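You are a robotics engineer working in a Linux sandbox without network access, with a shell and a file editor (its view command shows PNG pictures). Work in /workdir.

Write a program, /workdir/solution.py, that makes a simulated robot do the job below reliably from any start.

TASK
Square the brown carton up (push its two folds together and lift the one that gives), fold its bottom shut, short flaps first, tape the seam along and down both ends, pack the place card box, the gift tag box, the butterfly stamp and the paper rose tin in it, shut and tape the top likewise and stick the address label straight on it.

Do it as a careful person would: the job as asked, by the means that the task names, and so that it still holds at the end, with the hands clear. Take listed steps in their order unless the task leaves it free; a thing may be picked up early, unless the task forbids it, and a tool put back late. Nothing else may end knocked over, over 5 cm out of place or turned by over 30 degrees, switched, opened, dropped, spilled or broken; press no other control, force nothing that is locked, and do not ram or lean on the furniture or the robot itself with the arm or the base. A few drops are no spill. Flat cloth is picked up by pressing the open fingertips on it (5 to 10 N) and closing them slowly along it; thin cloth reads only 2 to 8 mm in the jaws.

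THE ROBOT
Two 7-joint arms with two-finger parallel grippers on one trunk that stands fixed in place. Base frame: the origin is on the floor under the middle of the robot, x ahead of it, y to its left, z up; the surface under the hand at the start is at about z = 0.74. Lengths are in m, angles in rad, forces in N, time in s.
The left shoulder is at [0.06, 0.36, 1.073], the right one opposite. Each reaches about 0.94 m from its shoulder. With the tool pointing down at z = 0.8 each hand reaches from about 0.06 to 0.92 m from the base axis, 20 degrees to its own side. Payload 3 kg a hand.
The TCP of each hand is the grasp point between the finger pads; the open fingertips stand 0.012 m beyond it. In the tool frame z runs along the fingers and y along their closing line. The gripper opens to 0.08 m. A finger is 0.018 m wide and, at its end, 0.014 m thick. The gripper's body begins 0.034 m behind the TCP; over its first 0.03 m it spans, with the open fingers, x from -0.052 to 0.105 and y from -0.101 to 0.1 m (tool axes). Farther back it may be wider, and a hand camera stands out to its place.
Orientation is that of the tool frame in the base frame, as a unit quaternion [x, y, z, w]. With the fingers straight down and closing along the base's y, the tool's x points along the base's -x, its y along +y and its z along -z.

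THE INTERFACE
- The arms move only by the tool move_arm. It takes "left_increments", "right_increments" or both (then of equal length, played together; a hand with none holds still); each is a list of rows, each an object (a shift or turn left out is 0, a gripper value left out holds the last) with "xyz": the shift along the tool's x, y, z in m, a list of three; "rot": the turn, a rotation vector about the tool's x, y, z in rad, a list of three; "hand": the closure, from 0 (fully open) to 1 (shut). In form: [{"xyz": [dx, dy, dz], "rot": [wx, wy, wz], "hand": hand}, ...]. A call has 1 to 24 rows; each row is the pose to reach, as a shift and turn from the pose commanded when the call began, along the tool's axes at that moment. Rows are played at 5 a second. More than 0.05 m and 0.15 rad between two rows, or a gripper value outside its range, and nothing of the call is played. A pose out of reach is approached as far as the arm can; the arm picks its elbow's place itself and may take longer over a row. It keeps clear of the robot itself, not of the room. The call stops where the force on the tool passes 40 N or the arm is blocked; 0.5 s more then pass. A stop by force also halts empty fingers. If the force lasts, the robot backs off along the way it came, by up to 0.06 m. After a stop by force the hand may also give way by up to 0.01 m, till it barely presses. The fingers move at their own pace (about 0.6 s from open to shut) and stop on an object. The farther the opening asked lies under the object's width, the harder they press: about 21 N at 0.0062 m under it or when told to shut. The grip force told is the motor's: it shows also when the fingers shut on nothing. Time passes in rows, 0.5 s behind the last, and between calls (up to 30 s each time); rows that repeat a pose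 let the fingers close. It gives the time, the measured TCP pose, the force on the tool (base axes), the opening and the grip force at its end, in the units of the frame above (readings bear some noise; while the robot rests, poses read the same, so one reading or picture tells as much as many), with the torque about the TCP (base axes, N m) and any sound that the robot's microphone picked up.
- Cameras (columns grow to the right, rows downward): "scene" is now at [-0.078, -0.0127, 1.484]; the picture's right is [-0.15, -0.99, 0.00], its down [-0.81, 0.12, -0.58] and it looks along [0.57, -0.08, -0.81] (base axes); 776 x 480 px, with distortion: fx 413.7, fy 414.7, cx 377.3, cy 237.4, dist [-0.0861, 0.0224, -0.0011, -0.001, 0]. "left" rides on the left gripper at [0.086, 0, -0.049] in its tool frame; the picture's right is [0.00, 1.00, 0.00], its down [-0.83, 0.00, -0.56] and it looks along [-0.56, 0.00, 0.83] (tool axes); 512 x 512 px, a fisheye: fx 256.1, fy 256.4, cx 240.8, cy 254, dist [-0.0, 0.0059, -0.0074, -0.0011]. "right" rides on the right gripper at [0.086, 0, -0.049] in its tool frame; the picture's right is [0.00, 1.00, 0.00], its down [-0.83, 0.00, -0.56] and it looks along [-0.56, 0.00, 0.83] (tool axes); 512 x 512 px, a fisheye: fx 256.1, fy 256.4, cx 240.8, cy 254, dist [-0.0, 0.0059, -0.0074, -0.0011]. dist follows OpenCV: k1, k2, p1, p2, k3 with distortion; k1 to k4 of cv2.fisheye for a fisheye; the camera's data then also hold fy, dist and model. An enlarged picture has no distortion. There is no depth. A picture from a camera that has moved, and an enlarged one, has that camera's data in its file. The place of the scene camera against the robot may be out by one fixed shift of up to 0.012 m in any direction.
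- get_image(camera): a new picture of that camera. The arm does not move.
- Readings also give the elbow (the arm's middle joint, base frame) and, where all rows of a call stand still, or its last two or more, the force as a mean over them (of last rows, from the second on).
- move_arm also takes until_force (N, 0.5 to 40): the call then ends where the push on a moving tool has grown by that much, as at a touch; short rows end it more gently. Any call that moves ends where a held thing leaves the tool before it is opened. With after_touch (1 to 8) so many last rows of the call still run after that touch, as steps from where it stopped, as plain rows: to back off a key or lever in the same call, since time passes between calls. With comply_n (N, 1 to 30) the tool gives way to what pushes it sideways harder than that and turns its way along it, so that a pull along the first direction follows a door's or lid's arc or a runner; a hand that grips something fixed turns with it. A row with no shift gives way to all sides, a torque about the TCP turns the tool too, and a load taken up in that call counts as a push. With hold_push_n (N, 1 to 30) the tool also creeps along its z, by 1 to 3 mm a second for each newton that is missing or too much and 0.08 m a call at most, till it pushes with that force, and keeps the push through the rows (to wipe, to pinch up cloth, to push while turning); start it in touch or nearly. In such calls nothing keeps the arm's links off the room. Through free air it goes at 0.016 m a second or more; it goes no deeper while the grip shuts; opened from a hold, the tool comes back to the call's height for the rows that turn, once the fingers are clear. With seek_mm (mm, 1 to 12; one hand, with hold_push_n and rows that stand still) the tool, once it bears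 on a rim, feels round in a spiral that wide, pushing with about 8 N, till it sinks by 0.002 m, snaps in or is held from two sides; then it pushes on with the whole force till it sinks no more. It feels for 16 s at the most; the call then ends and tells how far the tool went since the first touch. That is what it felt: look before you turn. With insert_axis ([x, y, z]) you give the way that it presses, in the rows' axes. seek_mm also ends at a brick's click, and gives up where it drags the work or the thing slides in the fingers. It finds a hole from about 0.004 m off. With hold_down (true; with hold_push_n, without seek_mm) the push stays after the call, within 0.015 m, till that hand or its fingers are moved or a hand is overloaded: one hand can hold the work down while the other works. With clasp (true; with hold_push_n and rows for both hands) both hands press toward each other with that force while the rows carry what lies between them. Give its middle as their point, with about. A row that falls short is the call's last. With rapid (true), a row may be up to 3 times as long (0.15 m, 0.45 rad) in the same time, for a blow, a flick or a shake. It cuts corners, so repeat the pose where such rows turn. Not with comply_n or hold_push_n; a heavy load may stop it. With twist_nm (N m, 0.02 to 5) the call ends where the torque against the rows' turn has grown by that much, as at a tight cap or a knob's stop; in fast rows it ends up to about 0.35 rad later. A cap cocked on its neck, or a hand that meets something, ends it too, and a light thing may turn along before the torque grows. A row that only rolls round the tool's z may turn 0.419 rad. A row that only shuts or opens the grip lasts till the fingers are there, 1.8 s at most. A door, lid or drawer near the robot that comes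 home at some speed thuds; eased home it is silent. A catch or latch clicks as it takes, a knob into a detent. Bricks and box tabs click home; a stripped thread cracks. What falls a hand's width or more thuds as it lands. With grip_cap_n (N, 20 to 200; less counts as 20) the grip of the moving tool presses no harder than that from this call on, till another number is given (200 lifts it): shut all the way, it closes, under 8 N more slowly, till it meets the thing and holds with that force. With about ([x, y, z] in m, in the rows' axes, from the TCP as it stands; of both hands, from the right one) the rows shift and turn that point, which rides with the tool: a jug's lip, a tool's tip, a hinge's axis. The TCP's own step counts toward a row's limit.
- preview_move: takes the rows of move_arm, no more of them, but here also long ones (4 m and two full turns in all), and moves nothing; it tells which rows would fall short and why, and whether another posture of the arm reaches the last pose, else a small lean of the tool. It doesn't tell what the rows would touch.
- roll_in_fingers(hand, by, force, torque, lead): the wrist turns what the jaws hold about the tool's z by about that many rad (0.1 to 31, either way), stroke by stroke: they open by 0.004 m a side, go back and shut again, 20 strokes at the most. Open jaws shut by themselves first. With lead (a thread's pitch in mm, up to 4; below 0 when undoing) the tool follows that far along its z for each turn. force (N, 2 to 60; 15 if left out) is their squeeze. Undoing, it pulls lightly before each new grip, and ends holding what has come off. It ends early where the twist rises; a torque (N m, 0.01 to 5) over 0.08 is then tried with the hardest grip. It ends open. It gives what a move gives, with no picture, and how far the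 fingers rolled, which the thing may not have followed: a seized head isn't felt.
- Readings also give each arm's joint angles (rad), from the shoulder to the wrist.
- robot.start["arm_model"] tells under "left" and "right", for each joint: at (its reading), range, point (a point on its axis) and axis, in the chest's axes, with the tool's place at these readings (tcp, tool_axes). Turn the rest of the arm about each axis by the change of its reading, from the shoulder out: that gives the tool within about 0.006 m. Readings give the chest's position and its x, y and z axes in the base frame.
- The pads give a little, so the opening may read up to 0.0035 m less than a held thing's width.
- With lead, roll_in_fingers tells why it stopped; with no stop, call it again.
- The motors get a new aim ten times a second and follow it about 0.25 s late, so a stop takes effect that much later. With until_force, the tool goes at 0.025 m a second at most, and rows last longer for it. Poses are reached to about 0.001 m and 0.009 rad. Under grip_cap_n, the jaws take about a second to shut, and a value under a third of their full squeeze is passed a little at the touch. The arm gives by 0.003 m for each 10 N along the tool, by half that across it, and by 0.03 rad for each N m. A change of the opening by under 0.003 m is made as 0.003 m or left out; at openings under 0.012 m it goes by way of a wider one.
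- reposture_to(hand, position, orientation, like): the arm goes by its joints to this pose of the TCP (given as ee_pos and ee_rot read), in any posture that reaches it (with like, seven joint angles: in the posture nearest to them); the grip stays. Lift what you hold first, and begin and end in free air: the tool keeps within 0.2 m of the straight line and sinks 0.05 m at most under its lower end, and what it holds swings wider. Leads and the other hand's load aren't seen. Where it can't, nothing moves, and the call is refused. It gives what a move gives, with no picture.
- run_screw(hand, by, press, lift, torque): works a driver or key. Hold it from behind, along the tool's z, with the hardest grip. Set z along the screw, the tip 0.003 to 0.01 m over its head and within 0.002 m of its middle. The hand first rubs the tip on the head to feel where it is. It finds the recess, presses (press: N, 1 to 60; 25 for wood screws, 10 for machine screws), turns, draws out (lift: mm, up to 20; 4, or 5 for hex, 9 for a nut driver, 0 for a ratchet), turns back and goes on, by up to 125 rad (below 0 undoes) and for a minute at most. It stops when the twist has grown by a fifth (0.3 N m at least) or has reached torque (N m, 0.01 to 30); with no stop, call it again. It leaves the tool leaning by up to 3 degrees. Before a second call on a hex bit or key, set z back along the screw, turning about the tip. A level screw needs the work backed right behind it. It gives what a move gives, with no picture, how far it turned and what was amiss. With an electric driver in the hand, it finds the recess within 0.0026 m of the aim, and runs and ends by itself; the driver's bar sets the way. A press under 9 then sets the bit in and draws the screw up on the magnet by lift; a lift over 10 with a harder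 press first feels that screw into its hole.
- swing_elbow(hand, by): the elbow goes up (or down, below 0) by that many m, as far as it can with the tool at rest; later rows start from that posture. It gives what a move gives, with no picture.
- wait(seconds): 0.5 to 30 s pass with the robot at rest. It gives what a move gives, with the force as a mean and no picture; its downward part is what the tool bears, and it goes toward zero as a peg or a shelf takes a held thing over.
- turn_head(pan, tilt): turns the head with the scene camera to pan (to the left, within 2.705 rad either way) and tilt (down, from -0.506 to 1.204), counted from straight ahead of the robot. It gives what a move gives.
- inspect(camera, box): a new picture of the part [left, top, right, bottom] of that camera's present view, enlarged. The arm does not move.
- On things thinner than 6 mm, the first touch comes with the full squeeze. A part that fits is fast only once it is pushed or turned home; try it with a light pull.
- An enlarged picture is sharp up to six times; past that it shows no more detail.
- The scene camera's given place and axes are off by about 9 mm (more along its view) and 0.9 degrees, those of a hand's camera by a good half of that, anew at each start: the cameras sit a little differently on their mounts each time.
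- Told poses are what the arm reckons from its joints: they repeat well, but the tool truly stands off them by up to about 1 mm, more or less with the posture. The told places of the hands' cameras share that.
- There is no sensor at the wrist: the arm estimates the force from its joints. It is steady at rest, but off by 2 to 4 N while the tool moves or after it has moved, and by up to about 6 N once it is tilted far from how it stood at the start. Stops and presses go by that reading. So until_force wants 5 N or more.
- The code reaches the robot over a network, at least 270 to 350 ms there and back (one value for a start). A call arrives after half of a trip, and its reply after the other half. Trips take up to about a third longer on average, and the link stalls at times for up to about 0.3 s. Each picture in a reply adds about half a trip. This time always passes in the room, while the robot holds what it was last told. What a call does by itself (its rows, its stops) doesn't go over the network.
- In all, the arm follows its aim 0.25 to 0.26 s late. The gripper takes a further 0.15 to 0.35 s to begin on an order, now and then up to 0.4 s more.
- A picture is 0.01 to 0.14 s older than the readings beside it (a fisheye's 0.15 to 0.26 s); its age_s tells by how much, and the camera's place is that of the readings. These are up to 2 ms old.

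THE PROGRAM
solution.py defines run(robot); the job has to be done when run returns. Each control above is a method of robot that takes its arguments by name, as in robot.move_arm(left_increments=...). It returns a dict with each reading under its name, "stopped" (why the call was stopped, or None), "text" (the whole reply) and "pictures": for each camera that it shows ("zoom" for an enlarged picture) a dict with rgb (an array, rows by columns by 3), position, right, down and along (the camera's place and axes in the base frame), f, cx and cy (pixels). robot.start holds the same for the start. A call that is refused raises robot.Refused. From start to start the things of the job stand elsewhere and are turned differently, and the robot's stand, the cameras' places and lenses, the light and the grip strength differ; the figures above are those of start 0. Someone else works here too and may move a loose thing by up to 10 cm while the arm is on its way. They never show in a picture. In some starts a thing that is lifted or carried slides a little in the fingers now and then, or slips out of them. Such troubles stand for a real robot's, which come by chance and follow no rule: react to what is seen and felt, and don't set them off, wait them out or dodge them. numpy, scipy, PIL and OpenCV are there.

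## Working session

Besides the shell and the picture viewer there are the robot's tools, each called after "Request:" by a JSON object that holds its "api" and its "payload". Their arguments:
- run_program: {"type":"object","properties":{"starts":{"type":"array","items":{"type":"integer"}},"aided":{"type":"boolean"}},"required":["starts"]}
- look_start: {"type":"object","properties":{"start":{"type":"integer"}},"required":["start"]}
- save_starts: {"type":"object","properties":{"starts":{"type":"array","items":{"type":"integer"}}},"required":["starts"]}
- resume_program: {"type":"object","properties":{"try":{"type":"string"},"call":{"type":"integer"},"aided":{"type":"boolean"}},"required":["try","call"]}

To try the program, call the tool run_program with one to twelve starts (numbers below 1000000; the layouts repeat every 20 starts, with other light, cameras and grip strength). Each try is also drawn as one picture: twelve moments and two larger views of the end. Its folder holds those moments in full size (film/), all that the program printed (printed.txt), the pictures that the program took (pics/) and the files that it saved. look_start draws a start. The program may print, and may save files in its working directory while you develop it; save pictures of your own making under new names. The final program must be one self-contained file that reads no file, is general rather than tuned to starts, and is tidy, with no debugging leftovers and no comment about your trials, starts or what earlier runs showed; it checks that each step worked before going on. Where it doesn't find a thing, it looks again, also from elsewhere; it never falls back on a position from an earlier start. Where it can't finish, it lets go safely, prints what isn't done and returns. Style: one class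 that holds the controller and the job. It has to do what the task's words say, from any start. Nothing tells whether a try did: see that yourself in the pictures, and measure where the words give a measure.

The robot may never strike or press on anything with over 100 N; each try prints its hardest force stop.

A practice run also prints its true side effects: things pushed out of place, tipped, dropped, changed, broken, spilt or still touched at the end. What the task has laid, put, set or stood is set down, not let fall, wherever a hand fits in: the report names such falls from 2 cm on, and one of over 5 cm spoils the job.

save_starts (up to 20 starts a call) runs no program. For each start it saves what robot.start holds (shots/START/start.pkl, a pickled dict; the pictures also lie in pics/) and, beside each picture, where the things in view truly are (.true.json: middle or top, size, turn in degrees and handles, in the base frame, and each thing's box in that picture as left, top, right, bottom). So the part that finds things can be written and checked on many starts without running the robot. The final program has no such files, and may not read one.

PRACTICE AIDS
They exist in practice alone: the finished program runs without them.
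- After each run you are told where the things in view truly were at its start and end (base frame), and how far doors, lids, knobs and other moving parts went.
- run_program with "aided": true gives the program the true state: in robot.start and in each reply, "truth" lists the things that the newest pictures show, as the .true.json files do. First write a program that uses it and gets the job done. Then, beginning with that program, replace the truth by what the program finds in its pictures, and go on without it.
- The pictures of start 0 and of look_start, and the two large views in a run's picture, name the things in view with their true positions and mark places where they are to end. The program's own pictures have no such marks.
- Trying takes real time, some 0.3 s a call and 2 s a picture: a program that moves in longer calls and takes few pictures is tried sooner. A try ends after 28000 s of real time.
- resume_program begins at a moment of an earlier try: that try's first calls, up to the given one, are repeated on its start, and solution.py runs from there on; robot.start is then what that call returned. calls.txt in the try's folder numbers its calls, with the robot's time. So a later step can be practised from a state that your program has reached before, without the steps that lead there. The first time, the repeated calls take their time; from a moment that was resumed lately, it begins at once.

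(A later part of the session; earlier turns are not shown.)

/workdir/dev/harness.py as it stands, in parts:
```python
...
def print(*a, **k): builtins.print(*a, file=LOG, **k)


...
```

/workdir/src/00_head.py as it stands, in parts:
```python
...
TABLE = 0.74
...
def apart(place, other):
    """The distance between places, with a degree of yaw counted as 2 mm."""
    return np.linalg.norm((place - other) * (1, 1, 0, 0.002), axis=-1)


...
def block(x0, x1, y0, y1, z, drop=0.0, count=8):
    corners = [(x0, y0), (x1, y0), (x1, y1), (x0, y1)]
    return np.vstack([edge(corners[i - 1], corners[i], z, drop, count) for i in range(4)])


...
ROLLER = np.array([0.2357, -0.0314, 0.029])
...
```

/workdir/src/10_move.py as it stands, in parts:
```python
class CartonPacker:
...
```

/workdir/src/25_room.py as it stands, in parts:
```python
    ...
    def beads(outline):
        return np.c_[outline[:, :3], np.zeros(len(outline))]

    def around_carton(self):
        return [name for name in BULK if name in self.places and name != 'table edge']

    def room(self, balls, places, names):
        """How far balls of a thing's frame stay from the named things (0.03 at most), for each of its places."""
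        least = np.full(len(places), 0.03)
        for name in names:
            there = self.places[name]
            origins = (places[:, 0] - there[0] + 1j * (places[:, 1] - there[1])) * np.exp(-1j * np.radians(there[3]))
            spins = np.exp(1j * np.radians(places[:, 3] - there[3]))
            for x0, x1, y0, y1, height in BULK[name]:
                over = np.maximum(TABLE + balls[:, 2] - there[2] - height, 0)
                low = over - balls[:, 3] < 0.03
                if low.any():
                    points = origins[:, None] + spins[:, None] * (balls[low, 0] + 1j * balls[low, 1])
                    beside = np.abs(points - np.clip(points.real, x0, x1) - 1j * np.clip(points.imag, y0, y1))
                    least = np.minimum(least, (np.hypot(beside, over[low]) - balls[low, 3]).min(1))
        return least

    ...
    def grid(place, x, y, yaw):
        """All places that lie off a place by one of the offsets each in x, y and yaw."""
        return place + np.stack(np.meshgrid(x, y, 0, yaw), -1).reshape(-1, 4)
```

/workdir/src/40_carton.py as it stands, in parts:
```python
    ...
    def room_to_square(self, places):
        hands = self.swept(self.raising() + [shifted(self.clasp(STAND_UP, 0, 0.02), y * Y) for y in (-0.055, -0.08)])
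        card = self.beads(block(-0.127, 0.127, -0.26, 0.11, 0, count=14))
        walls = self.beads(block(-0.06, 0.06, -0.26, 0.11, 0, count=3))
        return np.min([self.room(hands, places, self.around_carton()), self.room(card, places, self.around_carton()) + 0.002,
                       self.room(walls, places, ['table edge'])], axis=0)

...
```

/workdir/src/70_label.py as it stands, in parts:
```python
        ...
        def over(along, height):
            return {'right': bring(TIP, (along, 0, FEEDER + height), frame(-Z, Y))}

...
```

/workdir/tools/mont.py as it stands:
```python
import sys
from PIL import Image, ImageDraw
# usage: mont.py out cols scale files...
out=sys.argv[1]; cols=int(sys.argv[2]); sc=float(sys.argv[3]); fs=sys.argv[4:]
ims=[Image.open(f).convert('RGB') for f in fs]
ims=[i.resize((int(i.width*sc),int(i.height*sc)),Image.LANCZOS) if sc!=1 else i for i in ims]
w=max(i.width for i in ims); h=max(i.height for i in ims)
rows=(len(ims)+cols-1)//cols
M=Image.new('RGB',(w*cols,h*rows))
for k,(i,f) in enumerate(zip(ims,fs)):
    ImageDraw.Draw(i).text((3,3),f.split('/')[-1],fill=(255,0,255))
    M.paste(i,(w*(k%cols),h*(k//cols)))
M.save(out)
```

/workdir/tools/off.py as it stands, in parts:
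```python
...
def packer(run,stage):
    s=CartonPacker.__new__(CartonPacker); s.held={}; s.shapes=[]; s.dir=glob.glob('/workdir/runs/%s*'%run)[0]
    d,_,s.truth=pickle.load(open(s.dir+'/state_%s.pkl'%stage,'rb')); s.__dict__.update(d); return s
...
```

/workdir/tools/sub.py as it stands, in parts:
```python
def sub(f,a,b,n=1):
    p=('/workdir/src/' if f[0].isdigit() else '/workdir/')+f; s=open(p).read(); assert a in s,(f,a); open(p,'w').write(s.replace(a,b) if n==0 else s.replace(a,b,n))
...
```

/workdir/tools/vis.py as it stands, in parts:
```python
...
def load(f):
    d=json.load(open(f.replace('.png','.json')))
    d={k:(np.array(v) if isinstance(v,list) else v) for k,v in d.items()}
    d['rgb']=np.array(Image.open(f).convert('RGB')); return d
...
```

```bash
cd /workdir; cat src/60_pack.py src/70_label.py src/90_run.py; cat dev/harness.py; cat tools/build.py; cat tools/out.sh tools/off.py
```

```text
    # ------------------------------------------------------------------ the goods

    def best_grasp(self, name, place):
        """Of the ways round in which a thing can be gripped, the one that is in reach and turns the wrist least."""
        length, width, _ = GOODS[name]
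        options = []
        for yaw in range(0, 360, 180 if length > width else 90 if SEARCH[name][0] else 15):
            step, azimuth = placed(np.array([0, 0, 0, yaw]), self.at_goods(name)), (place[3] + yaw) % 360
            point, attitude = placed(place, step)['left']
            stretch = np.linalg.norm(point - attitude.apply(0.207 * Z) - SHOULDER)
            options.append((abs(azimuth - 165) + 200 * (azimuth > 256) + 4000 * max(stretch - 0.76, 0), yaw, step))
        return min(options)[2]

    def pack(self, name):
        width, (_, _, x, z) = GOODS[name][1], STOWAGE[name]
        self.grasp(name, lambda place: self.best_grasp(name, place), width)
        self.held['left'] = name
        self.shift(['left'], 0.04 * Z, pace=0.01)
        stowed = placed(np.array([x, 0, z, 180]), self.at_goods(name))
        carton = self.approach('carton', stowed, 0.2 - z, None)
        self.play(carton, shifted(stowed, 0.012 * Z), pace=0.015)
        self.play(carton, shifted(stowed, -0.002 * Z), pace=0.002, until_force=6)
        self.grip('left', width + 0.012)
        del self.held['left'], self.places[name]
        self.shift(['left'], 0.03 * Z, pace=0.01)
        self.rise(['left'], 1.05)

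    # ------------------------------------------------------------------ the label

    def peel_label(self):
        """Slips a finger under the label's overhanging end, pinches it and draws it off the feeder."""
        for _ in range(4):
            place = self.places['label']
            self.hover(place, self.at_label(-0.072, -0.004), 0.05, 0.032, AT_LABEL)
            if not self.see('label', self.look('right')):
                self.rest()
                self.find('label')
            elif apart(self.places['label'], place) < 0.012:
                place = self.places['label']
                self.play(place, self.at_label(-0.072, -0.004), self.at_label(-0.036, -0.004), pace=0.01)
                self.play(place, self.at_label(-0.038, 0.012), pace=0.003, gap=0.012)
                self.grip('right', 0)
                self.play(place, self.at_label(-0.058, 0.027), self.at_label(-0.08, 0.07), pace=0.005)
                self.held['right'] = 'label'
                return
        raise RuntimeError('the label could not be peeled off')

    def label_goal(self):
        """Where the label belongs: along the seam in the middle of the front flap, by now the far one."""
        carton = self.places['carton']
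        return np.append(spot(carton, (0.038, 0, UPRIGHT + LID - FEEDER)), carton[3] + 90)

    def lay_label(self):
        """Sets the label's free end on the carton, lowers the rest and draws the lower finger out from under it."""
        arc = [self.at_label(0.052 - 0.0855 * np.cos(angle), 0.013 + 0.0855 * np.sin(angle))
               for angle in np.radians((55, 40, 25, 12, 4))]
        self.find('carton')
        goal = self.label_goal()
        self.hover(goal, arc[0], 0.02, None)
        self.play(goal, *arc, pace=0.005)
        self.shift(['right'], self.aim['right'][1].apply(-0.005 * Y), gap=0.01, pace=0.002, dwell=2)
        self.shift(['right'], -0.03 * heading(goal[3]), pace=0.002)
        del self.held['right']
        self.shift(['right'], 0.05 * Z - 0.02 * heading(goal[3]), pace=0.02)

    def smooth_label(self):
        """Presses the label on, spot by spot."""
        def over(along, height):
            return {'right': bring(TIP, (along, 0, FEEDER + height), frame(-Z, Y))}

        goal = self.label_goal()
        self.hover(goal, over(0, 0), 0.03, 0.02)
        self.play(goal, over(0.014, 0.003), pace=0.01)
        level = 0.003 - self.press('right', -Z, 9, 0.015)
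        for along in (0.014, 0.043, -0.014, -0.043):
            self.play(goal, over(along, 0.004), *[over(along, level)] * 3, over(along, 0.004), pace=0.003)
        self.rest()

    def stick_label(self):
        self.peel_label()
        self.lay_label()
        self.smooth_label()
    # ------------------------------------------------------------------ the job

    def steps(self):
        return [('find the things', self.survey),
                ('square the carton up', self.square_up),
                ('stand it bottom up', self.stand_up),
                ('fold the bottom shut', lambda: self.fold_flaps(BOTTOM_UP, 0)),
                ('tape the bottom', lambda: self.tape(BOTTOM_UP)),
                ('turn the carton over', self.turn_over),
                ('spread the top flaps', self.spread_flaps),
                *((f'pack the {name}', lambda name=name: self.pack(name)) for name in GOODS),
                ('fold the top shut', lambda: self.fold_flaps(UPRIGHT, SPREAD)),
                ('tape the top', lambda: self.tape(UPRIGHT)),
                ('stick the label on', self.stick_label)]


def run(robot):
    CartonPacker(robot).run()


# ======================= practice harness =======================
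import pickle, base64, traceback
np.set_printoptions(precision=3, suppress=True, linewidth=200)
import builtins
LOG = open('log.txt', 'w', buffering=1)
def print(*a, **k): builtins.print(*a, file=LOG, **k)


class Dev(CartonPacker):
    calls = 0
    last = None
    truth = {}
    rel = {}

    def call(self, control, **k):
        Dev.calls += 1
        r = super().call(control, **k)
        for t in r.get('truth') or []:
            self.truth[t['name']] = t
        for h, n in self.held.items():
            m = {'gun': 'red parcel tape gun', 'label': 'address label'}.get(n, n)
            if n != 'label' and any(t['name'] == m for t in r.get('truth') or []) and control != 'get_image' and control != 'inspect':
                t = self.truth[m]; p, R = self.pose(h)
                rel = np.r_[R.inv().apply(np.array(t['centre']) - p), R.inv().apply(np.array(t['handles'][0]) - p) if n == 'gun' else []] * 1e3
                old = Dev.rel.get(h)
                if old is None or old[0] != n or np.abs(rel - old[1]).max() > 2.5:
                    print('  #%d INHAND' % Dev.calls, n, np.round(rel), 'tilt', t['tilt'], 'gap %.4f' % self.gap(h), traceback.extract_stack()[-4].name); Dev.rel[h] = (n, rel)
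        for h in SIDE:
            if h not in self.held: Dev.rel.pop(h, None)
        if r.get('stopped'): print('  #%d STOP' % Dev.calls, r['stopped'][:120], [f.name for f in traceback.extract_stack()[-5:-1]])
        if VERBOSE and control in ('move_arm', 'reposture_to'):
            fr = [f for f in traceback.extract_stack() if f.name not in ('call', 'move', 'play', 'shift', 'grip', 'rise', 'press', 'repose', 'hover', 'rest', 'roll', 'fold')][-1]
            if fr.name in VERBOSE and not (self.last == (fr.lineno, tuple(np.round(self.force('right') / 3))) and fr.name == 'stroke') and not any(f.name in ('rest', 'hover') for f in traceback.extract_stack()):
                print('  #%d %s:%d' % (Dev.calls, fr.name, fr.lineno), *[h[0] + str(np.round(self.force(h), 1)) + ' %.3f' % self.gap(h) for h in SIDE if h + '_increments' in k or k.get('hand') == h], self.folds() if 'F' in VERBOSE else '', self.gun() if 'G' in VERBOSE and self.held.get('right') == 'gun' else '', *([np.round(self.state[h + '_joint angles'], 1) for h in SIDE if h + '_increments' in k or k.get('hand') == h] if 'Q' in VERBOSE else []))
            self.last = (fr.lineno, tuple(np.round(self.force('right') / 3)))
        return r

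    def folds(self):
        return ' '.join(sorted(''.join(w[0] for w in n.split()[2:]) + '%d' % t['now'] for n, t in self.truth.items() if n.startswith('brown carton') and 'now' in t and abs(t['now']) >= 1 and 'left wall' not in n and 'back wall' not in n))

    def gun(self):
        t = self.truth['red parcel tape gun']; p, R = self.pose('right'); h = np.array(t['handles'][0]); d = R.inv().apply(np.array(t['centre']) - h)
        beta = np.degrees(np.arctan2(d[2], d[0])); q = turn(Y, beta).apply(R.inv().apply(p - h))
        return 'gun beta %.1f side %.1f a %.1f b %.1f c %.1f' % (beta, d[1] * 1e3, q[0] * 1e3, q[1] * 1e3, -q[2] * 1e3)

    def true_place(self, n):
        m = {'flat carton': 'brown carton', 'carton': 'brown carton', 'gun': 'red parcel tape gun', 'label': 'address label', 'feeder': 'address label', 'board': 'order board', 'leaflet': 'carton leaflet'}.get(n, n)
        if m not in self.truth: return None
        t = self.truth[m]; c = np.array(t['centre']); y = t['yaw']
        if n == 'gun': c = np.array(t['handles'][0])
        if n in ('flat carton', 'label', 'feeder', 'leaflet', 'carton') or 'box' in n: y += 90
        if n == 'leaflet': c = c - heading(y) * 0.0965
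        if n == 'carton' and 'brown carton back wall' in self.truth:
            c = (c + self.truth['brown carton back wall']['centre']) / 2
        return np.r_[c, y]

    def err(self, n):
        t = self.true_place(n)
        if t is None: return ''
        e = self.places[n] - t
        return '%s %.1f %.1f %.1f' % (n[:6], e[0] * 1e3, e[1] * 1e3, 0 if 'tin' in n else wrap(e[3], 90 if 'stamp' in n or n == 'carton' else 180))

    def fit(self, *a, **k):
        r = super().fit(*a, **k); self.scores = getattr(self, 'scores', []) + [r[1]]; return r

    def see(self, name, picture, *a, **k):
        old = self.places[name]; self.scores = []; ok = super().see(name, picture, *a, **k)
        if 'S' in VERBOSE or not ok: print('  #%d see' % Dev.calls, name, ok, 'score %.2f' % max(self.scores), 'moved', np.round((self.places[name] - old)[[0, 1, 3]] * (1e3, 1e3, 1), 1), 'err', self.err(name))
        return ok

    def look(self, camera, near=None):
        p = super().look(camera, near)
        if traceback.extract_stack()[-2].name in ('bare_spots', 'take_gun', 'in_hand'):
            pickle.dump((p, dict(self.places), dict(self.truth), self.pose('right'), self.pose('left')), open('look_%s_%d.pkl' % (traceback.extract_stack()[-2].name, Dev.calls), 'wb'))
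        return p

    def dump(self, tag):
        pickle.dump(({k: v for k, v in self.__dict__.items() if k not in ('robot', 'state', 'aim')}, Dev.calls, self.truth), open('state_%s.pkl' % tag, 'wb'))


def run(robot):
    s = Dev(robot)
    if SAVED:
        d, Dev.calls, Dev.truth = pickle.loads(base64.b64decode(SAVED)); s.__dict__.update(d)
    try:
        for k, (what, step) in list(enumerate(s.steps()))[FIRST:LAST]:
            step()
            if s.scene is not None: s.scene = {**s.scene, 'rgb': np.broadcast_to(np.uint8(0), s.scene['rgb'].shape)}
            s.dump(k + 1)
            print('== %d %s: call %d t %.0f' % (k + 1, what, Dev.calls, s.state['time_s']), s.places.get('carton', ''), s.folds() if 'carton' in s.places else '', s.err('carton') if 'carton' in s.places else ' | '.join(s.err(n) for n in s.places))
            if 'pack' in what: print('   ', *['%s %s' % (n[:5], np.round(np.r_[turn(Z, -s.places['carton'][3]).apply(s.truth[n]['centre'] - s.places['carton'][:3]) * 1e3, s.truth[n]['yaw'] or 0, s.truth[n].get('tilt', 0)])) for n in GOODS if n not in s.places])
        if LAST > 13:
            s.look('scene', s.places['carton']); t = s.truth['address label']; f = s.truth['brown carton front top flap']; w = s.truth['brown carton']['yaw']
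            print('LABEL off', np.round(turn(Z, -w).apply(np.array(t['centre']) - f['centre']) * 1e3), 'yaw', wrap(t['yaw'] - w - 90, 180), t['foot_top_z'])
        EXTRA(s)
    except Exception:
        print('FAILED at call', Dev.calls); print(''.join(traceback.format_exc().splitlines(True)[-9:]))
        for h in SIDE: print(h, s.pose(h)[0], s.force(h), np.round(s.state[h + '_joint angles'], 2))
        print(s.state['text'][:300]); s.look('scene')
"""build.py final | build.py FIRST LAST [-v names] [-r run] [-x extra.py]"""
import sys,glob,base64,pickle,zlib
src=''.join(open(f).read() for f in sorted(glob.glob('/workdir/src/*.py'))); a=sys.argv[1:]
if a[0]!='final':
    opt=lambda k: a[a.index(k)+1] if k in a else None
    first,last=int(a[0]),int(a[1]); saved=None
    if opt('-r'):
        d=glob.glob('/workdir/runs/%s*'%opt('-r'))[0]; f=glob.glob(d+'/**/state_%s.pkl'%(opt('-s') or first),recursive=True)[0]; st=pickle.load(open(f,'rb'))
        import numpy as np
        if st[0].get('scene'): st[0]['scene']['rgb']=np.zeros((*st[0]['scene']['rgb'].shape[:2],0),np.uint8)
        saved=base64.b64encode(pickle.dumps(st)).decode(); print('resume',d.split('/')[-1],'call',st[1])
    src+='\nFIRST,LAST,VERBOSE,SAVED=%r\n'%((first,last,(opt('-v') or '').split(','),saved),)+open('/workdir/dev/harness.py').read()
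    src+=open(opt('-x')).read() if opt('-x') else '\ndef EXTRA(s): pass\n'
open('/workdir/solution.py','w').write(src); compile(src,'solution.py','exec')
#!/bin/bash
# out.sh [n last runs] [grep pattern]
for d in $(ls -d /workdir/runs/* | tail -${1:-1}); do echo "## $(basename $d)"; cat $d/log.txt $d/printed.txt 2>/dev/null | grep -E "${2:-.}" | sed 's/  */ /g' | cut -c1-200; done
import sys,glob,json,pickle,time
from PIL import Image
exec(''.join(open(f).read() for f in sorted(glob.glob('/workdir/src/*.py'))))
np.set_printoptions(precision=3,suppress=True,linewidth=200)
def packer(run,stage):
    s=CartonPacker.__new__(CartonPacker); s.held={}; s.shapes=[]; s.dir=glob.glob('/workdir/runs/%s*'%run)[0]
    d,_,s.truth=pickle.load(open(s.dir+'/state_%s.pkl'%stage,'rb')); s.__dict__.update(d); return s
def picture(s,name,camera='scene',attitude=None):
    f=glob.glob(s.dir+'/pics/%s*.png'%name)[0]; p=json.load(open(f[:-4]+'.json')); p={k:np.array(v) if isinstance(v,list) else v for k,v in p.items()}
    p['rgb']=np.array(Image.open(f).convert('RGB')); shift,spin=s.mounts[camera]
    if camera!='scene':
        M=np.c_[p['right'],p['down'],p['along']]@np.linalg.inv(np.array([[0,1,0],[-.83,0,-.56],[-.56,0,.83]]).T); shift=M@shift; p['attitude']=Rotation.from_matrix(M)
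    p['position']=p['position']+shift; p.update({a:spin.apply(p[a]) for a in AXES}); p['white']=s.whites[camera]; return p
def draw(s,p,pts,im=None,col=(0,255,0)):
    im=p['rgb'].copy() if im is None else im
    for c,r in s.project(p,pts).T: cv2.circle(im,(int(round(c)),int(round(r))),1,col,-1)
    return im
def save(ims,cols=2,sc=1):
    ims=[cv2.resize(i,None,fx=sc,fy=sc,interpolation=cv2.INTER_AREA) for i in ims]; h=max(i.shape[0] for i in ims); w=max(i.shape[1] for i in ims)
    M=np.zeros((h*-(-len(ims)//cols),w*cols,3),np.uint8)
    for k,i in enumerate(ims): M[k//cols*h:k//cols*h+i.shape[0],k%cols*w:k%cols*w+i.shape[1]]=i
    Image.fromarray(M).save('/tmp/m.png')
```

```bash
cd /workdir; ls -d runs/072*; for d in runs/072_start0; do head -60 $d/log.txt | sed 's/  */ /g' | cut -c1-170; ls $d $d/pics | head -60; done
```

```text
runs/072_start0
runs/072_start13
runs/072_start3
runs/072_start5
runs/072_start7
runs/072_start9
 #6 see flat carton True score 0.65 moved [-140.8 -74.3 1.5] err flat c -5.8 10.7 -0.5
 #6 see gun True score 0.73 moved [-3.7 27.5 3.8] err gun -5.5 11.2 0.8
 #6 see feeder True score 0.75 moved [ 72.5 36.5 -18.3] err feeder -7.3 13.3 -0.3
 #6 see board True score 0.67 moved [ 89.4 -39.6 -8. ] err board -8.4 10.2 -0.0
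 #6 see leaflet True score 0.38 moved [ 14.6 -107. 1. ] err leafle -3.8 10.4 0.0
 #6 see table edge True score 0.73 moved [ 32.8 -22.7 -0.1] err 
 #6 see place card box True score 0.89 moved [-36.8 68.9 -96.9] err place -7.1 11.0 1.1
 #6 see gift tag box True score 0.44 moved [ 58.4 58.6 -98.5] err gift t -5.0 10.8 -0.5
 #6 see butterfly stamp True score 0.76 moved [-57.2 -62. -2.9] err butter -9.6 11.1 0.1
 #6 see paper rose tin True score 0.75 moved [ 38.6 -74.8 0. ] err paper -6.8 11.3 0.0
 #11 see board True score 0.78 moved [ 9.4 -10. -0.4] err board 1.0 0.2 -0.4
 #11 see place card box True score 0.97 moved [ 7.8 -12.5 -1. ] err place 0.7 -1.5 0.2
 #11 see gift tag box True score 0.36 moved [ 7.2 -12.5 1.1] err gift t 2.2 -1.7 0.6
 #11 see butterfly stamp True score 0.82 moved [ 10. -11.3 -0. ] err butter 0.4 -0.1 0.1
 #11 see paper rose tin True score 0.87 moved [ 8.1 -13.1 0. ] err paper 1.3 -1.8 0.0
 #13 see gun True score 0.86 moved [ 7.8 -12.5 -0.3] err gun 2.3 -1.3 0.5
 #13 see label True score 1.00 moved [ 10.6 -11.9 0.3] err label 3.3 0.4 0.5
 #15 see flat carton True score 0.58 moved [ 9.1 -12.2 -0.3] err flat c 3.3 -1.4 -0.9
 #19 see table edge True score 0.73 moved [ 8.8 10. 0. ] err 
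 #19 see leaflet True score 0.39 moved [ 10. -12.5 -0.3] err leafle 6.2 -2.1 -0.3
 #19 see feeder True score 0.75 moved [ 8.8 -12.2 0. ] err feeder 1.4 1.1 -0.3
== 1 find the things: call 19 t 33 flat c 3.3 -1.4 -0.9 | gun 2.3 -1.3 0.5 | feeder 3.3 0.4 0.5 | board 1.0 0.2 -0.4 | leafle 6.2 -2.1 -0.3 | | place 0.7 -1.5 0.2 | gift 
 #23 see flat carton True score 0.35 moved [-1.3 3.8 1. ] err flat c 2.0 2.3 0.2
 #24 slide_flat:711 l[ 0.1 -0.1 -0.5] 0.000 r[-0.7 -1. 1.2] 0.000 rw2 
 #25 slide_flat:712 l[-1.6 3.4 12.4] 0.000 r[-1.7 -3.2 9.9] 0.000 rw2 
 #26 slide_flat:713 l[-2.4 -2.7 11.2] 0.000 r[-4.7 -6.1 13. ] 0.000 rw2 
 #27 slide_flat:713 l[-0.6 -6.6 10.9] 0.000 r[-3.4 -3.2 10.9] 0.000 rw2 
 #28 slide_flat:714 l[-2.5 0. -0.1] 0.000 r[ 0.7 -1.2 1.6] 0.000 rw2 
 #33 see flat carton True score 0.62 moved [-8.1 -5.6 2.3] err flat c -3.9 -2.1 2.4
 #37 see flat carton True score 0.44 moved [ 4.7 2.8 -2.1] err flat c 0.8 0.7 0.3
 #38 slide_flat:711 l[0.6 0.3 0.8] 0.000 r[0.4 0.1 1.2] 0.000 rw2 
 #39 slide_flat:712 l[-2.8 1.4 14. ] 0.000 r[-2.2 -1.3 10.8] 0.000 rw2 
 #40 slide_flat:713 l[-0.1 -5.8 11.6] 0.000 r[-1.5 -7.8 12.8] 0.000 rw2 
 #41 slide_flat:714 l[ 0.8 1.1 -1.6] 0.000 r[-0.1 -0.9 -0.4] 0.000 rw2 
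 #46 see flat carton True score 0.63 moved [-0.3 -2.8 0.4] err flat c -4.2 -2.9 1.8
 #50 see flat carton True score 0.61 moved [ 5.6 1.9 -2.3] err flat c 1.5 -1.0 -0.5
 #51 open_folds:731 l[ 0.4 0.8 -0.3] 0.048 r[ 0.3 -1. 0.1] 0.048 rw2 
 #52 open_folds:732 l[ 0.7 1.6 -1. ] 0.048 r[-0.5 -0.9 1.5] 0.048 rw2 
 #53 open_folds:734 l[-7.9 16.5 1.3] 0.048 r[ 5.8 -17. 1.1] 0.048 rw2 
 #54 open_folds:735 l[-6.5 13.2 0.1] 0.048 r[ 5.5 -17.6 3.2] 0.048 rw2 
 #55 open_folds:739 l[-0.2 1.1 -0.4] 0.048 r[ 0.4 0.3 -0.1] 0.048 btf-1 rw2 
 #60 see flat carton True score 0.63 moved [ 6.9 1.9 -1.2] err flat c 1.7 -1.0 -0.4
 #64 see flat carton True score 0.65 moved [0. 0. 0.] err flat c 1.7 -1.0 -0.4
 #65 open_folds:731 l[-0.5 1.3 -1.8] 0.048 r[-0.3 -0.5 0.3] 0.048 btf-1 rw2 
 #66 open_folds:732 l[0.3 0.9 0.3] 0.048 r[-1.9 -1. 0.9] 0.048 btf-1 rw2 
 #67 open_folds:734 l[-6.9 23.4 2.8] 0.048 r[ 5.6 -21.9 0.6] 0.048 btf-1 rw2 
 #68 open_folds:735 l[-6.4 18.4 1. ] 0.048 r[ 5.8 -22.3 3.8] 0.048 btf-1 rw2 
 #69 open_folds:739 l[-1.3 0.4 0.6] 0.048 r[-0.6 0.8 0. ] 0.048 btf-1 rw2 
 #74 see flat carton True score 0.65 moved [ 0. -0.9 -0.1] err flat c 1.7 -0.9 -0.5
 #78 see flat carton True score 0.65 moved [ 0. 0. -0.1] err flat c 1.7 -0.9 -0.6
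 #79 open_folds:731 l[ 0.5 -1. -0.7] 0.048 r[ 0.8 -1.4 0.8] 0.048 btf-1 rw2 
 #80 open_folds:732 l[ 1. 1.1 -1.6] 0.048 r[-0.6 -0.7 -0.1] 0.048 btf-1 rw2 
 #81 open_folds:734 l[-6.1 27.9 1.5] 0.048 r[ 6.5 -24.2 2.3] 0.048 btf-1 rw2 
 #82 open_folds:735 l[-1.7 10.8 0. ] 0.048 r[ 2.1 -8.1 2.3] 0.048 btf-1 rw2 
 #83 square_up:747 l[ 0.8 7.2 -0.4] 0.048 r[ 1.6 -1.4 7. ] 0.048 btf-1 rw2 
 #84 square_up:749 l[0.6 4.6 0.7] 0.048 btf-1 rw2 
 #85 square_up:750 l[ 0.4 4.9 -0.4] 0.048 rw2 
 #86 square_up:754 r[-1. -1.8 1.4] 0.048 rw2 
 #87 square_up:754 r[0.2 0.7 0.6] 0.048 rw2 
 #88 square_up:755 r[-0.4 0.3 0.8] 0.048 rw2 
runs/072_start0:
calls.txt
film
film.png
log.txt
pics
printed.txt
solution.py
state_1.pkl
state_2.pkl
state_3.pkl
state_4.pkl

runs/072_start0/pics:
000_left.json
000_left.png
000_right.json
000_right.png
000_scene.json
000_scene.png
008_scene.json
008_scene.png
009_left.json
009_left.png
010_right.json
010_right.png
013_left.json
013_left.png
014_left.json
014_left.png
015_right.json
015_right.png
016_right.json
016_right.png
019_right.json
019_right.png
023_scene.json
023_scene.png
024_scene.json
024_scene.png
030_zoom.json
030_zoom.png
043_zoom.json
043_zoom.png
049_zoom.json
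049_zoom.png
061_zoom.json
061_zoom.png
067_zoom.json
067_zoom.png
080_zoom.json
080_zoom.png
085_zoom.json
085_zoom.png
098_zoom.json
098_zoom.png
103_zoom.json
103_zoom.png
122_zoom.json
122_zoom.png
```

```bash
cd /workdir; python3 tools/mont.py /tmp/m.png 3 0.55 runs/072_start0/pics/0{23_scene,30_zoom,43_zoom,49_zoom,61_zoom,67_zoom}.png; python3 - <<'E'
exec(open('/workdir/tools/off.py').read())
for st in (1,2):
    s=packer('072_start0',st); print({k:v for k,v in s.places.items() if k in('flat carton','board','gun','carton','table edge')}, s.truth['order board']['centre'])
E
```

```text
{'flat carton': array([0.368, 0.014, 0.74 , 1.148]), 'gun': array([ 0.313, -0.339,  0.74 ,  3.464]), 'board': array([ 0.528,  0.306,  0.74 , -8.364]), 'table edge': array([ 0.231,  0.013,  0.74 , -0.052])} [0.527, 0.306, 0.743]
{'flat carton': array([ 0.427,  0.136,  0.74 , 17.487]), 'gun': array([ 0.313, -0.339,  0.74 ,  3.464]), 'board': array([ 0.528,  0.306,  0.74 , -8.364]), 'table edge': array([ 0.231,  0.013,  0.74 , -0.052]), 'carton': array([ 0.449,  0.055,  0.74 , 17.393])} [0.546, 0.408, 0.743]
```

View /tmp/m.png

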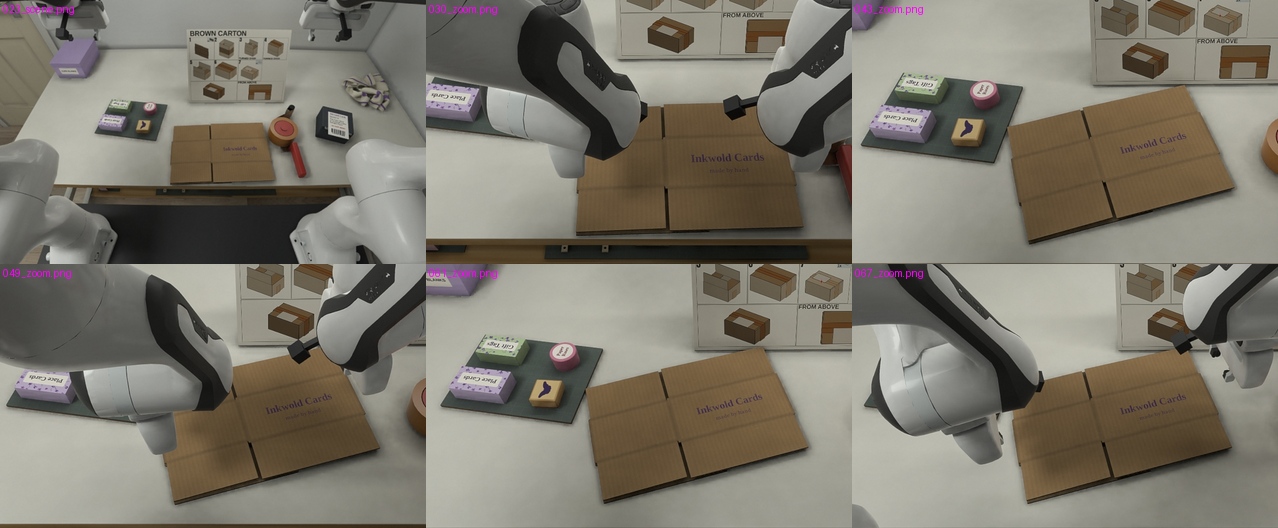

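```bash
cd /workdir; cat tools/p5.py; echo ------; cat tools/p9.py; echo -----; cat tools/aik.py; cat tools/sub.py
```

```text
import sys,pickle,time; sys.path.insert(0,'/workdir/tools')
import aik
exec(open('/workdir/src/00_head.py').read()+'class J:\n'+''.join(open('/workdir/src/'+f).read() for f in('20_see.py','25_room.py','30_poses.py')))
np.set_printoptions(precision=3,suppress=True,linewidth=200)
j=J(); j.roller=ROLLER; A=pickle.load(open('/workdir/tools/layouts.pkl','rb')); A[4]['leaflet']=np.array([0.74,0.0,TABLE,0])
def ik(steps,place,hands=('left','right')):
    out=[]
    for h in hands:
        P=[placed(np.array(place),s)[h] for s in steps if h in s]
        if P: out.append(aik.plan(SIDE[h],aik.dense(P,0.05,0.2),zmin=0.9)[0])
    return out
def rollsteps(hold): return [j.clasp(hold,a,0,0.012 if 0<a<90 else 0) for a in range(0,91,15)]
def stroke(top): return [j.with_roller(*r) for r in((-0.01,top+0.005,30),(0.113,top+0.005,50),(0.125,top,80),(0.12,top-0.055,80))]
def cage(dg,a0,a1,top): return [placed(np.array([0,0,0,a]),j.at_corners(dg,top-0.025,0)) for a in np.linspace(a0,a1,6)]
if __name__=='__main__':
  for name,steps,yaws in (('square',j.raising(),(-30,-15,0,15,30)),('standup',rollsteps(STAND_UP),(-25,-15,0,15,30)),('upright',rollsteps(SET_UPRIGHT),(-25,-15,0,15,30)),('stroke .18',stroke(0.18),(-35,-25,-15,-5,5)),('stroke .105',stroke(0.105),(-35,-25,-15,-5,5)),('cage',cage(1,0,100,0.105),(-25,-15,0)),('cage2',cage(-1,-80,0,0.105),(-25,-15,0))):
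    print(name,yaws)
    for x in (0.42,0.47,0.53,0.62):
        print('  x',x,' | '.join('y%.2f '%y+' '.join('%5.2f'%min(ik(steps,[x,y,TABLE,w])) for w in yaws) for y in(-0.03,0.08,0.2)))
------
import sys; sys.path.insert(0,'/workdir/tools')
from p5 import *
old=aik.postures
def fam(s7,s2):
    def f(side,p,R):
        q,e,w=old(side,p,R); k=(np.sign(q[:,1])==s2)&((q[:,6]>-0.8)==(s7>0)) if f.first else np.ones(len(q),bool); f.first=False
        return q[k],e[k],w[k]
    f.first=True; return f
steps=j.raising(); steps=[shifted(steps[0],0.07*Z)]+steps
rs=steps+[{'right':j.at_folds(a,0.003,-3,shift=-0.05)['right']} for a in (106,120,133)]
for place in [(0.42,0.07,0),(0.42,0.07,15),(0.42,0.07,-12),(0.5,0.07,0),(0.5,0.2,-8),(0.5,0.0,15),(0.6,0.07,0),(0.6,0.07,15),(0.6,0.07,-12)]:
  print(place)
  for h in SIDE:
    for s7 in (1,-1):
      for s2 in (-1,):
        aik.postures=fam(s7,s2)
        P=[placed(np.array([place[0],place[1],TABLE,place[2]]),s)[h] for s in rs if h in s]
        m,Q=aik.plan(SIDE[h],aik.dense(P,0.03,0.1),zmin=0.9)
        if Q is not None and m>0: print('   ',h,s7,s2,'%.2f'%m,np.round(Q[0],2),np.round(Q[-1,:7],2))
-----
import numpy as np
from scipy.spatial.transform import Rotation as Rot
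LIM=np.array([[-2.86,2.86],[-1.73,1.73],[-2.86,2.86],[0.10,3.04],[-2.86,2.86],[-0.58,3.12],[-3.65,2.08]])
Q7=np.arange(-3.65,2.08,0.03)
def postures(side,p,R,q7=Q7):
    """side=+1 left, -1 right. returns q (n,7), elbow, wrist"""
    S=np.array([0.06,0.36*side,1.073]); Rm=R.as_matrix(); sg=-side
    c,s=np.cos(sg*q7)[:,None],np.sin(sg*q7)[:,None]
    x6=Rm[:,0]*c-Rm[:,1]*s; y6=Rm[:,0]*s+Rm[:,1]*c; z6=Rm[:,2]
    D=p-0.207*z6+0.088*x6-S; d2=(D*D).sum(1)
    a,b=np.hypot(0.0825,0.316),np.hypot(0.0825,0.384); off=np.arctan2(0.0825,0.316)+np.arctan2(0.0825,0.384)
    with np.errstate(invalid='ignore'):
        q4=off+np.arccos((d2-a*a-b*b)/(2*a*b))
        fx=0.0825*np.cos(q4)-0.316*np.sin(q4)-0.0825; fz=0.0825*np.sin(q4)+0.316*np.cos(q4)+0.384
        A,B=-(D*x6).sum(1),D@z6; mid=np.arctan2(A,B); dl=np.arccos(fz/np.hypot(A,B))
    out=[]
    for q6 in (mid+dl,mid-dl):
        q6=(q6+1.87)%(2*np.pi)-1.87
        z5=z6*np.cos(q6)[:,None]-x6*np.sin(q6)[:,None]; x4=(D-fz[:,None]*z5)/fx[:,None]; y4=np.cross(z5,x4)
        q5=np.arctan2(-(y6*x4).sum(1),(y6*y4).sum(1))
        z3=z5*np.cos(q4)[:,None]-x4*np.sin(q4)[:,None]; x3=np.cross(y4,z3)
        for f in (1,-1):
            q2=f*np.arccos(np.clip(z3[:,2],-1,1)); q1=np.arctan2(f*z3[:,1],f*z3[:,0]); q3=np.arctan2(f*y4[:,2],-f*x3[:,2])
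            out.append(np.c_[sg*q1,q2,sg*q3,q4,sg*q5,q6,q7,S+0.316*z3+0.0825*x3,S+D])
    o=np.vstack(out); o=o[np.isfinite(o).all(1)]
    m=margin(o[:,:7]); o=o[m>0]
    return o[:,:7],o[:,7:10],o[:,10:]
def margin(q): return np.minimum(q-LIM[:,0],LIM[:,1]-q).min(-1)
def plan(side,P,jump=0.5,zmin=0.95,q0=None):
    """max-min margin path"""
    prev=None; hist=[]
    for p,R in P:
        q,e,w=postures(side,p,R); k=(e[:,2]>zmin)&(side*e[:,1]>0.12); q=q[k]; e=e[k]
        if len(q)==0: return -1,None
        m=margin(q)
        if prev is None:
            val=m if q0 is None else np.where(np.abs(q-q0).max(1)<jump,m,-0.5); arg=None
        else:
            D=np.abs(q[:,None]-prev[0][None]); V=np.where(D.max(2)<jump,np.minimum(prev[1][None],m[:,None])-1e-3*(D**2).sum(2),-0.5); arg=V.argmax(1); val=V.max(1)
        prev=(q,val); hist.append((q,arg,e))
    i=prev[1].argmax(); best=prev[1][i]; Q=[]
    for q,arg,e in hist[::-1]:
        Q.append(np.r_[q[i],e[i]]); i=arg[i] if arg is not None else None
    return best,np.array(Q[::-1])
def dense(P,step=0.03,rstep=0.12):
    out=[P[0]]
    for (p0,R0),(p,R) in zip(P,P[1:]):
        rv=(R0.inv()*R).as_rotvec(); n=max(1,int(np.ceil(max(np.linalg.norm(p-p0)/step,np.linalg.norm(rv)/rstep))))
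        out+=[(p0+(p-p0)*k/n,R0*Rot.from_rotvec(rv*k/n)) for k in range(1,n+1)]
    return out
if __name__=='__main__':
    from kin import ARM
    np.set_printoptions(precision=3,suppress=True)
    for h,sd in (('left',1),('right',-1)):
        q=np.array([-0.33,0.84,1.04,1.64,-0.37,1.48,0.82]); p,R,P,A=ARM[h].fk(q); print(postures(sd,p,Rot.from_matrix(R),q[6:]),P[3])
    print(ARM['left'].lim,ARM['right'].lim)
def sub(f,a,b,n=1):
    p=('/workdir/src/' if f[0].isdigit() else '/workdir/')+f; s=open(p).read(); assert a in s,(f,a); open(p,'w').write(s.replace(a,b) if n==0 else s.replace(a,b,n))
def between(f,a,b,new):
    p=('/workdir/src/' if f[0].isdigit() else '/workdir/')+f; s=open(p).read(); i=s.index(a); j=s.index(b,i+1) if b else len(s); open(p,'w').write(s[:i]+new+s[j:])
```

```bash
cd /workdir; for n in 13 9 5 7 3; do echo "## $n"; grep -E "open_folds|slide_flat:713|square_up:747|see flat" runs/072_start$n/log.txt | grep -vE "open_folds:73[129]" | sed 's/  */ /g' | cut -c1-120 | tail -n +3; done
```

```text
## 13
 #23 see flat carton True score 0.41 moved [-3.7 5.9 2. ] err flat c 0.5 3.0 1.5
 #26 slide_flat:713 l[ 0.6 -6. 11.8] 0.000 r[ 2.3 -4.2 11.2] 0.000 
 #32 see flat carton True score 0.61 moved [-5.3 0. 3.1] err flat c -3.1 -1.0 2.6
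 #36 see flat carton True score 0.28 moved [ 4.4 -1.3 -2.1] err flat c 1.3 -2.2 0.4
 #39 slide_flat:713 l[-6.2 3.6 11.5] 0.000 r[-5.8 -0.2 10.5] 0.000 
 #45 see flat carton True score 0.60 moved [-0.6 0.3 0.2] err flat c -3.7 -1.7 1.8
 #49 see flat carton True score 0.57 moved [ 2.2 0. -0.3] err flat c -1.5 -1.7 1.5
 #52 open_folds:734 l[-0.4 24.3 1.3] 0.048 r[ -0.3 -25.9 -0.5] 0.048 
 #53 open_folds:735 l[ 1.8 22.6 -1.6] 0.048 r[ -0.7 -27. 4.2] 0.048 
 #59 see flat carton True score 0.60 moved [-1.6 -0.9 2.4] err flat c -3.3 -1.6 2.2
 #63 see flat carton True score 0.57 moved [ 2.2 0. -0.5] err flat c -1.1 -1.6 1.7
 #66 open_folds:734 l[ 1.6 23.1 0.8] 0.048 r[ 2.1 -22.4 -0.4] 0.048 
 #67 open_folds:735 l[-1.5 20.2 0.7] 0.048 r[ 0.2 -23.7 3.3] 0.048 
 #73 see flat carton True score 0.61 moved [ 3.1 -2.5 2.1] err flat c -4.1 -1.1 2.3
 #77 see flat carton True score 0.44 moved [ 6.6 -0.6 -1.3] err flat c 2.4 -1.7 1.1
 #80 slide_flat:713 l[ 0.4 1.4 11.3] 0.000 r[ 5.3 -2.5 10.8] 0.000 
 #86 see flat carton True score 0.60 moved [ 2.2 -0.3 0.1] err flat c -3.0 -1.4 2.5
 #90 see flat carton True score 0.58 moved [ 1.3 -0.3 -0.3] err flat c -1.7 -1.7 2.1
 #93 open_folds:734 l[-1. 21.4 4.4] 0.048 r[ -2.2 -23.4 0.5] 0.048 
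 #94 open_folds:735 l[-0.2 6.5 -0.5] 0.048 r[ 1.1 -6.1 -0.8] 0.048 
 #95 square_up:747 l[-1.3 4.9 -0.1] 0.048 r[ 0.6 -4. 9.3] 0.048 
## 9
 #23 see flat carton True score 0.42 moved [-2.8 -2.5 2.7] err flat c -2.0 0.2 2.3
 #26 slide_flat:713 l[3.8 0.1 7.8] 0.000 r[ 4.6 -0.4 9.9] 0.000 rw2 
 #32 see flat carton True score 0.55 moved [-4.7 -0.9 2.2] err flat c -5.8 1.7 1.8
 #36 see flat carton True score 0.50 moved [-12.2 1.6 7. ] err flat c -18.0 3.3 8.8
 #41 see flat carton True score 0.56 moved [19.4 -2.8 -9.6] err flat c 1.4 0.5 -0.8
 #45 see flat carton True score 0.50 moved [-0.3 0. 0.2] err flat c 1.0 0.5 -0.6
 #50 see flat carton True score 0.51 moved [-0.3 0.3 0.3] err flat c 1.0 0.8 -0.5
 #53 open_folds:734 l[ 1.8 19.2 1.6] 0.048 r[ -3.4 -21.5 0.2] 0.048 rw2 
 #54 open_folds:735 l[ 3.2 17.6 1. ] 0.048 r[ -4.9 -22.6 1.8] 0.048 rw2 
 #60 see flat carton True score 0.57 moved [ 0.3 2.5 -0.5] err flat c 1.7 1.0 -0.3
 #64 see flat carton True score 0.48 moved [-3.7 1.6 0.5] err flat c -2.1 2.5 0.2
 #67 open_folds:734 l[ 5.6 22.5 1.5] 0.048 r[ -4.9 -23.4 -0.2] 0.048 rw2 
 #68 open_folds:735 l[0.9 5.4 0.4] 0.048 r[-2.2 -6. -1.1] 0.048 rw2 
 #69 square_up:747 l[ 2.5 6.6 -0.8] 0.048 r[-1.9 -3.5 8. ] 0.048 rw2 
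## 5
 #24 see flat carton True score 0.44 moved [-1.9 -0.9 0.9] err flat c -1.7 -1.9 0.1
 #27 slide_flat:713 l[4.8 3.1 9.4] 0.000 r[3.5 2. 9.5] 0.000 rw2 
 #33 see flat carton True score 0.61 moved [-0.6 -0.6 0.7] err flat c -1.4 -2.6 -0.1
 #37 see flat carton True score 0.49 moved [ 0. -0.6 0.1] err flat c -1.4 -3.2 -0.0
 #40 open_folds:734 l[ 2.3 21.3 2.2] 0.048 r[ -3.3 -22.4 -1.4] 0.048 rw2 
 #41 open_folds:735 l[ 2.5 19.9 -1.5] 0.048 r[ -5. -20.7 3. ] 0.048 rw2 
 #47 see flat carton True score 0.59 moved [-0.9 -1.6 -0.4] err flat c -1.4 -2.2 -0.5
 #51 see flat carton True score 0.37 moved [ 0. -0.9 0.1] err flat c -1.4 -3.1 -0.4
 #54 open_folds:734 l[ 5.1 18.9 -0.5] 0.048 r[ -1.7 -20.6 0.9] 0.048 rw2 
 #55 open_folds:735 l[ 1.6 5.3 -0.6] 0.048 r[-2. -4.7 1.1] 0.048 rw2 
 #56 square_up:747 l[ 0.4 5.1 -1. ] 0.048 r[-2.3 -1. 10.2] 0.048 rw2 
## 7
 #23 see flat carton True score 0.47 moved [-2.5 -1.9 0.9] err flat c -1.3 -2.2 0.1
 #26 slide_flat:713 l[ 3.1 -5.3 7.3] 0.000 r[ 1.3 -4.1 11.1] 0.000 rw2 
 #32 see flat carton True score 0.65 moved [-5.3 -2.2 2.9] err flat c -5.1 -1.5 2.1
 #36 see flat carton True score 0.45 moved [ 3.7 -0.3 -1.7] err flat c -1.3 -1.8 0.4
 #39 slide_flat:713 l[-0.9 -3.9 9.5] 0.000 r[-0.6 -5.1 12.9] 0.000 rw2 
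 #45 see flat carton True score 0.65 moved [ 0.3 -0.9 0. ] err flat c -5.8 -1.4 2.1
 #49 see flat carton True score 0.63 moved [-0.3 0. 0.2] err flat c -6.1 -1.4 2.3
 #52 open_folds:734 l[ 0.3 21.9 -0.5] 0.049 r[ -0.6 -19.3 2. ] 0.048 rw2 
 #53 open_folds:735 l[ 0.1 6.5 -2.9] 0.049 r[-0.1 -7. 2.1] 0.048 rw2 
 #54 square_up:747 l[ 3.6 4.6 -1.1] 0.049 r[-0.1 -0.5 7.6] 0.048 rw2 
## 3
 #23 see flat carton True score 0.65 moved [-4.4 0.9 2.2] err flat c -1.5 -2.5 1.0
 #26 open_folds:734 l[-3.7 20.9 1.5] 0.048 r[ -0.7 -20.8 1.6] 0.048 rw2 
 #27 open_folds:735 l[-1.7 7.4 -0.2] 0.048 r[ 1.8 -7. 3.1] 0.048 rw2 
 #28 square_up:747 l[-1.7 4.3 -1.2] 0.048 r[-0.3 -0.5 5.8] 0.048 rw2 
```

```bash
cd /workdir; python3 - <<'E'
exec(open('/workdir/tools/sub.py').read())
sub('25_room.py','''                    least = np.minimum(least, (np.hypot(beside, over[low]) - balls[low, 3]).min(1))''','''                    inside = np.min([points.real - x0, x1 - points.real, points.imag - y0, y1 - points.imag], axis=0)
                    away = np.hypot(beside, over[low]) - np.maximum(inside, 0) * (over[low] == 0)
                    least = np.minimum(least, (away - balls[low, 3]).min(1))''')
sub('25_room.py','''(0.03 at most), for each of its places."""''','''(0.03 at most, below 0 where they overlap)."""''')
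E
cat > tools/p11.py <<'E'
import sys,pickle,time,glob; sys.path.insert(0,'/workdir/tools')
exec(open('/workdir/tools/off.py').read())
A=pickle.load(open('/workdir/tools/layouts.pkl','rb')); A[4]['leaflet']=np.array([0.74,0.0,TABLE,0])
def mk(k):
    s=CartonPacker.__new__(CartonPacker); s.held={}; s.roller=ROLLER; s.places={n:np.array(v,float) for n,v in A[k].items()}; return s
if __name__=='__main__':
  for k in range(20):
    s=mk(k); place=s.places['flat carton']; t=time.time()
    places = s.grid(place, np.arange(-10, 11) * 0.01, np.arange(-16, 17) * 0.005, np.arange(-9, 10) * 5)
    strain = np.maximum(np.abs(places[:, 3] - 4) - 14, 0) / 500 + np.maximum(np.abs(places[:, 0] - 0.51) - 0.09, 0) / 3
    way = apart(places, place); room=s.room_to_square(places)
    merit = np.minimum(room, 0.013) - strain - 0.03 * way; i=merit.argmax()
    card = s.beads(block(-0.127, 0.127, -0.26, 0.11, 0, count=14))
    path=np.array([place+(places[i]-place)*u for u in np.linspace(0,1,11)])
    print(k,place[[0,1,3]],'room0 %.3f'%room[way.argmin()],'->',places[i][[0,1,3]],'room %.3f strain %.3f'%(room[i],strain[i]),'path %.3f'%s.room(card,path,s.around_carton()).min(),'gun',s.places['gun'][[0,1,3]],'%.1fs'%(time.time()-t))
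E
python3 tools/p11.py
```

```text
0 [0.365 0.015 2.   ] room0 -0.010 -> [ 0.415  0.065 -3.   ] room -0.003 strain 0.002 path 0.005 gun [ 0.311 -0.338  3.   ] 4.0s
1 [0.48 0.11 7.  ] room0 -0.014 -> [0.43  0.165 2.   ] room 0.017 strain 0.000 path 0.009 gun [ 0.382 -0.238  0.   ] 3.9s
2 [ 0.574  0.091 16.   ] room0 -0.029 -> [0.534 0.091 1.   ] room 0.014 strain 0.000 path -0.031 gun [ 0.478 -0.306 -2.   ] 3.2s
3 [0.606 0.066 4.   ] room0 0.022 -> [0.596 0.066 4.   ] room 0.024 strain 0.000 path 0.030 gun [ 0.564 -0.354  0.   ] 3.3s
4 [ 0.508  0.092 19.   ] room0 -0.006 -> [0.498 0.097 9.   ] room 0.014 strain 0.000 path 0.030 gun [ 0.49 -0.31  5.  ] 3.4s
5 [ 0.494  0.221 -7.   ] room0 -0.003 -> [ 0.414  0.176 -7.   ] room 0.013 strain 0.002 path 0.013 gun [ 0.415 -0.207 10.   ] 3.3s
6 [0.59  0.061 2.   ] room0 0.015 -> [0.59  0.061 2.   ] room 0.015 strain 0.000 path 0.030 gun [ 0.529 -0.35  -1.   ] 3.4s
7 [0.51 0.07 0.  ] room0 -0.007 -> [0.5   0.095 0.   ] room 0.014 strain 0.000 path 0.030 gun [ 0.436 -0.307  0.   ] 3.1s
8 [  0.581   0.084 -30.465] room0 0.025 -> [ 0.541  0.124 -5.465] room 0.015 strain 0.000 path 0.026 gun [ 0.479 -0.304  7.535] 3.5s
9 [ 0.539  0.087 -9.   ] room0 -0.010 -> [ 0.439  0.082 -9.   ] room 0.013 strain 0.000 path 0.013 gun [ 0.438 -0.288  3.248] 3.1s
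10 [ 0.439  0.207 11.   ] room0 -0.018 -> [ 0.439  0.282 -9.   ] room 0.016 strain 0.000 path -0.007 gun [  0.315  -0.102 -11.692] 3.7s
11 [0.634 0.079 0.   ] room0 -0.000 -> [0.564 0.074 5.   ] room 0.016 strain 0.000 path 0.029 gun [ 0.531 -0.321 -7.   ] 3.5s
12 [0.485 0.246 7.767] room0 -0.009 -> [ 0.465  0.271 -2.233] room 0.014 strain 0.000 path 0.030 gun [ 0.388 -0.165 10.   ] 2.8s
13 [ 0.416  0.106 10.   ] room0 -0.022 -> [ 0.426  0.166 -5.   ] room 0.005 strain 0.000 path 0.004 gun [ 0.348 -0.218 -6.   ] 3.4s
14 [ 0.415  0.064 24.   ] room0 -0.015 -> [  0.415   0.084 -11.   ] room 0.014 strain 0.004 path 0.015 gun [ 0.398 -0.296  7.275] 3.5s
15 [ 0.49   0.012 13.   ] room0 -0.009 -> [0.48  0.032 8.   ] room 0.015 strain 0.000 path 0.004 gun [ 0.466 -0.357 -3.   ] 3.5s
16 [0.51 0.17 0.  ] room0 -0.007 -> [0.5   0.195 0.   ] room 0.014 strain 0.000 path 0.030 gun [ 0.436 -0.207  0.   ] 3.5s
17 [  0.531   0.082 -14.797] room0 0.002 -> [ 0.441  0.037 -9.797] room 0.014 strain 0.000 path 0.005 gun [ 0.433 -0.328  2.   ] 3.3s
18 [ 0.452  0.01  11.   ] room0 -0.014 -> [ 0.392 -0.005 -9.   ] room 0.012 strain 0.009 path -0.006 gun [ 0.395 -0.35   6.   ] 3.9s
19 [0.356 0.149 5.   ] room0 0.009 -> [  0.426   0.164 -10.   ] room 0.009 strain 0.000 path 0.030 gun [ 0.32  -0.246  1.429] 3.4s
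```

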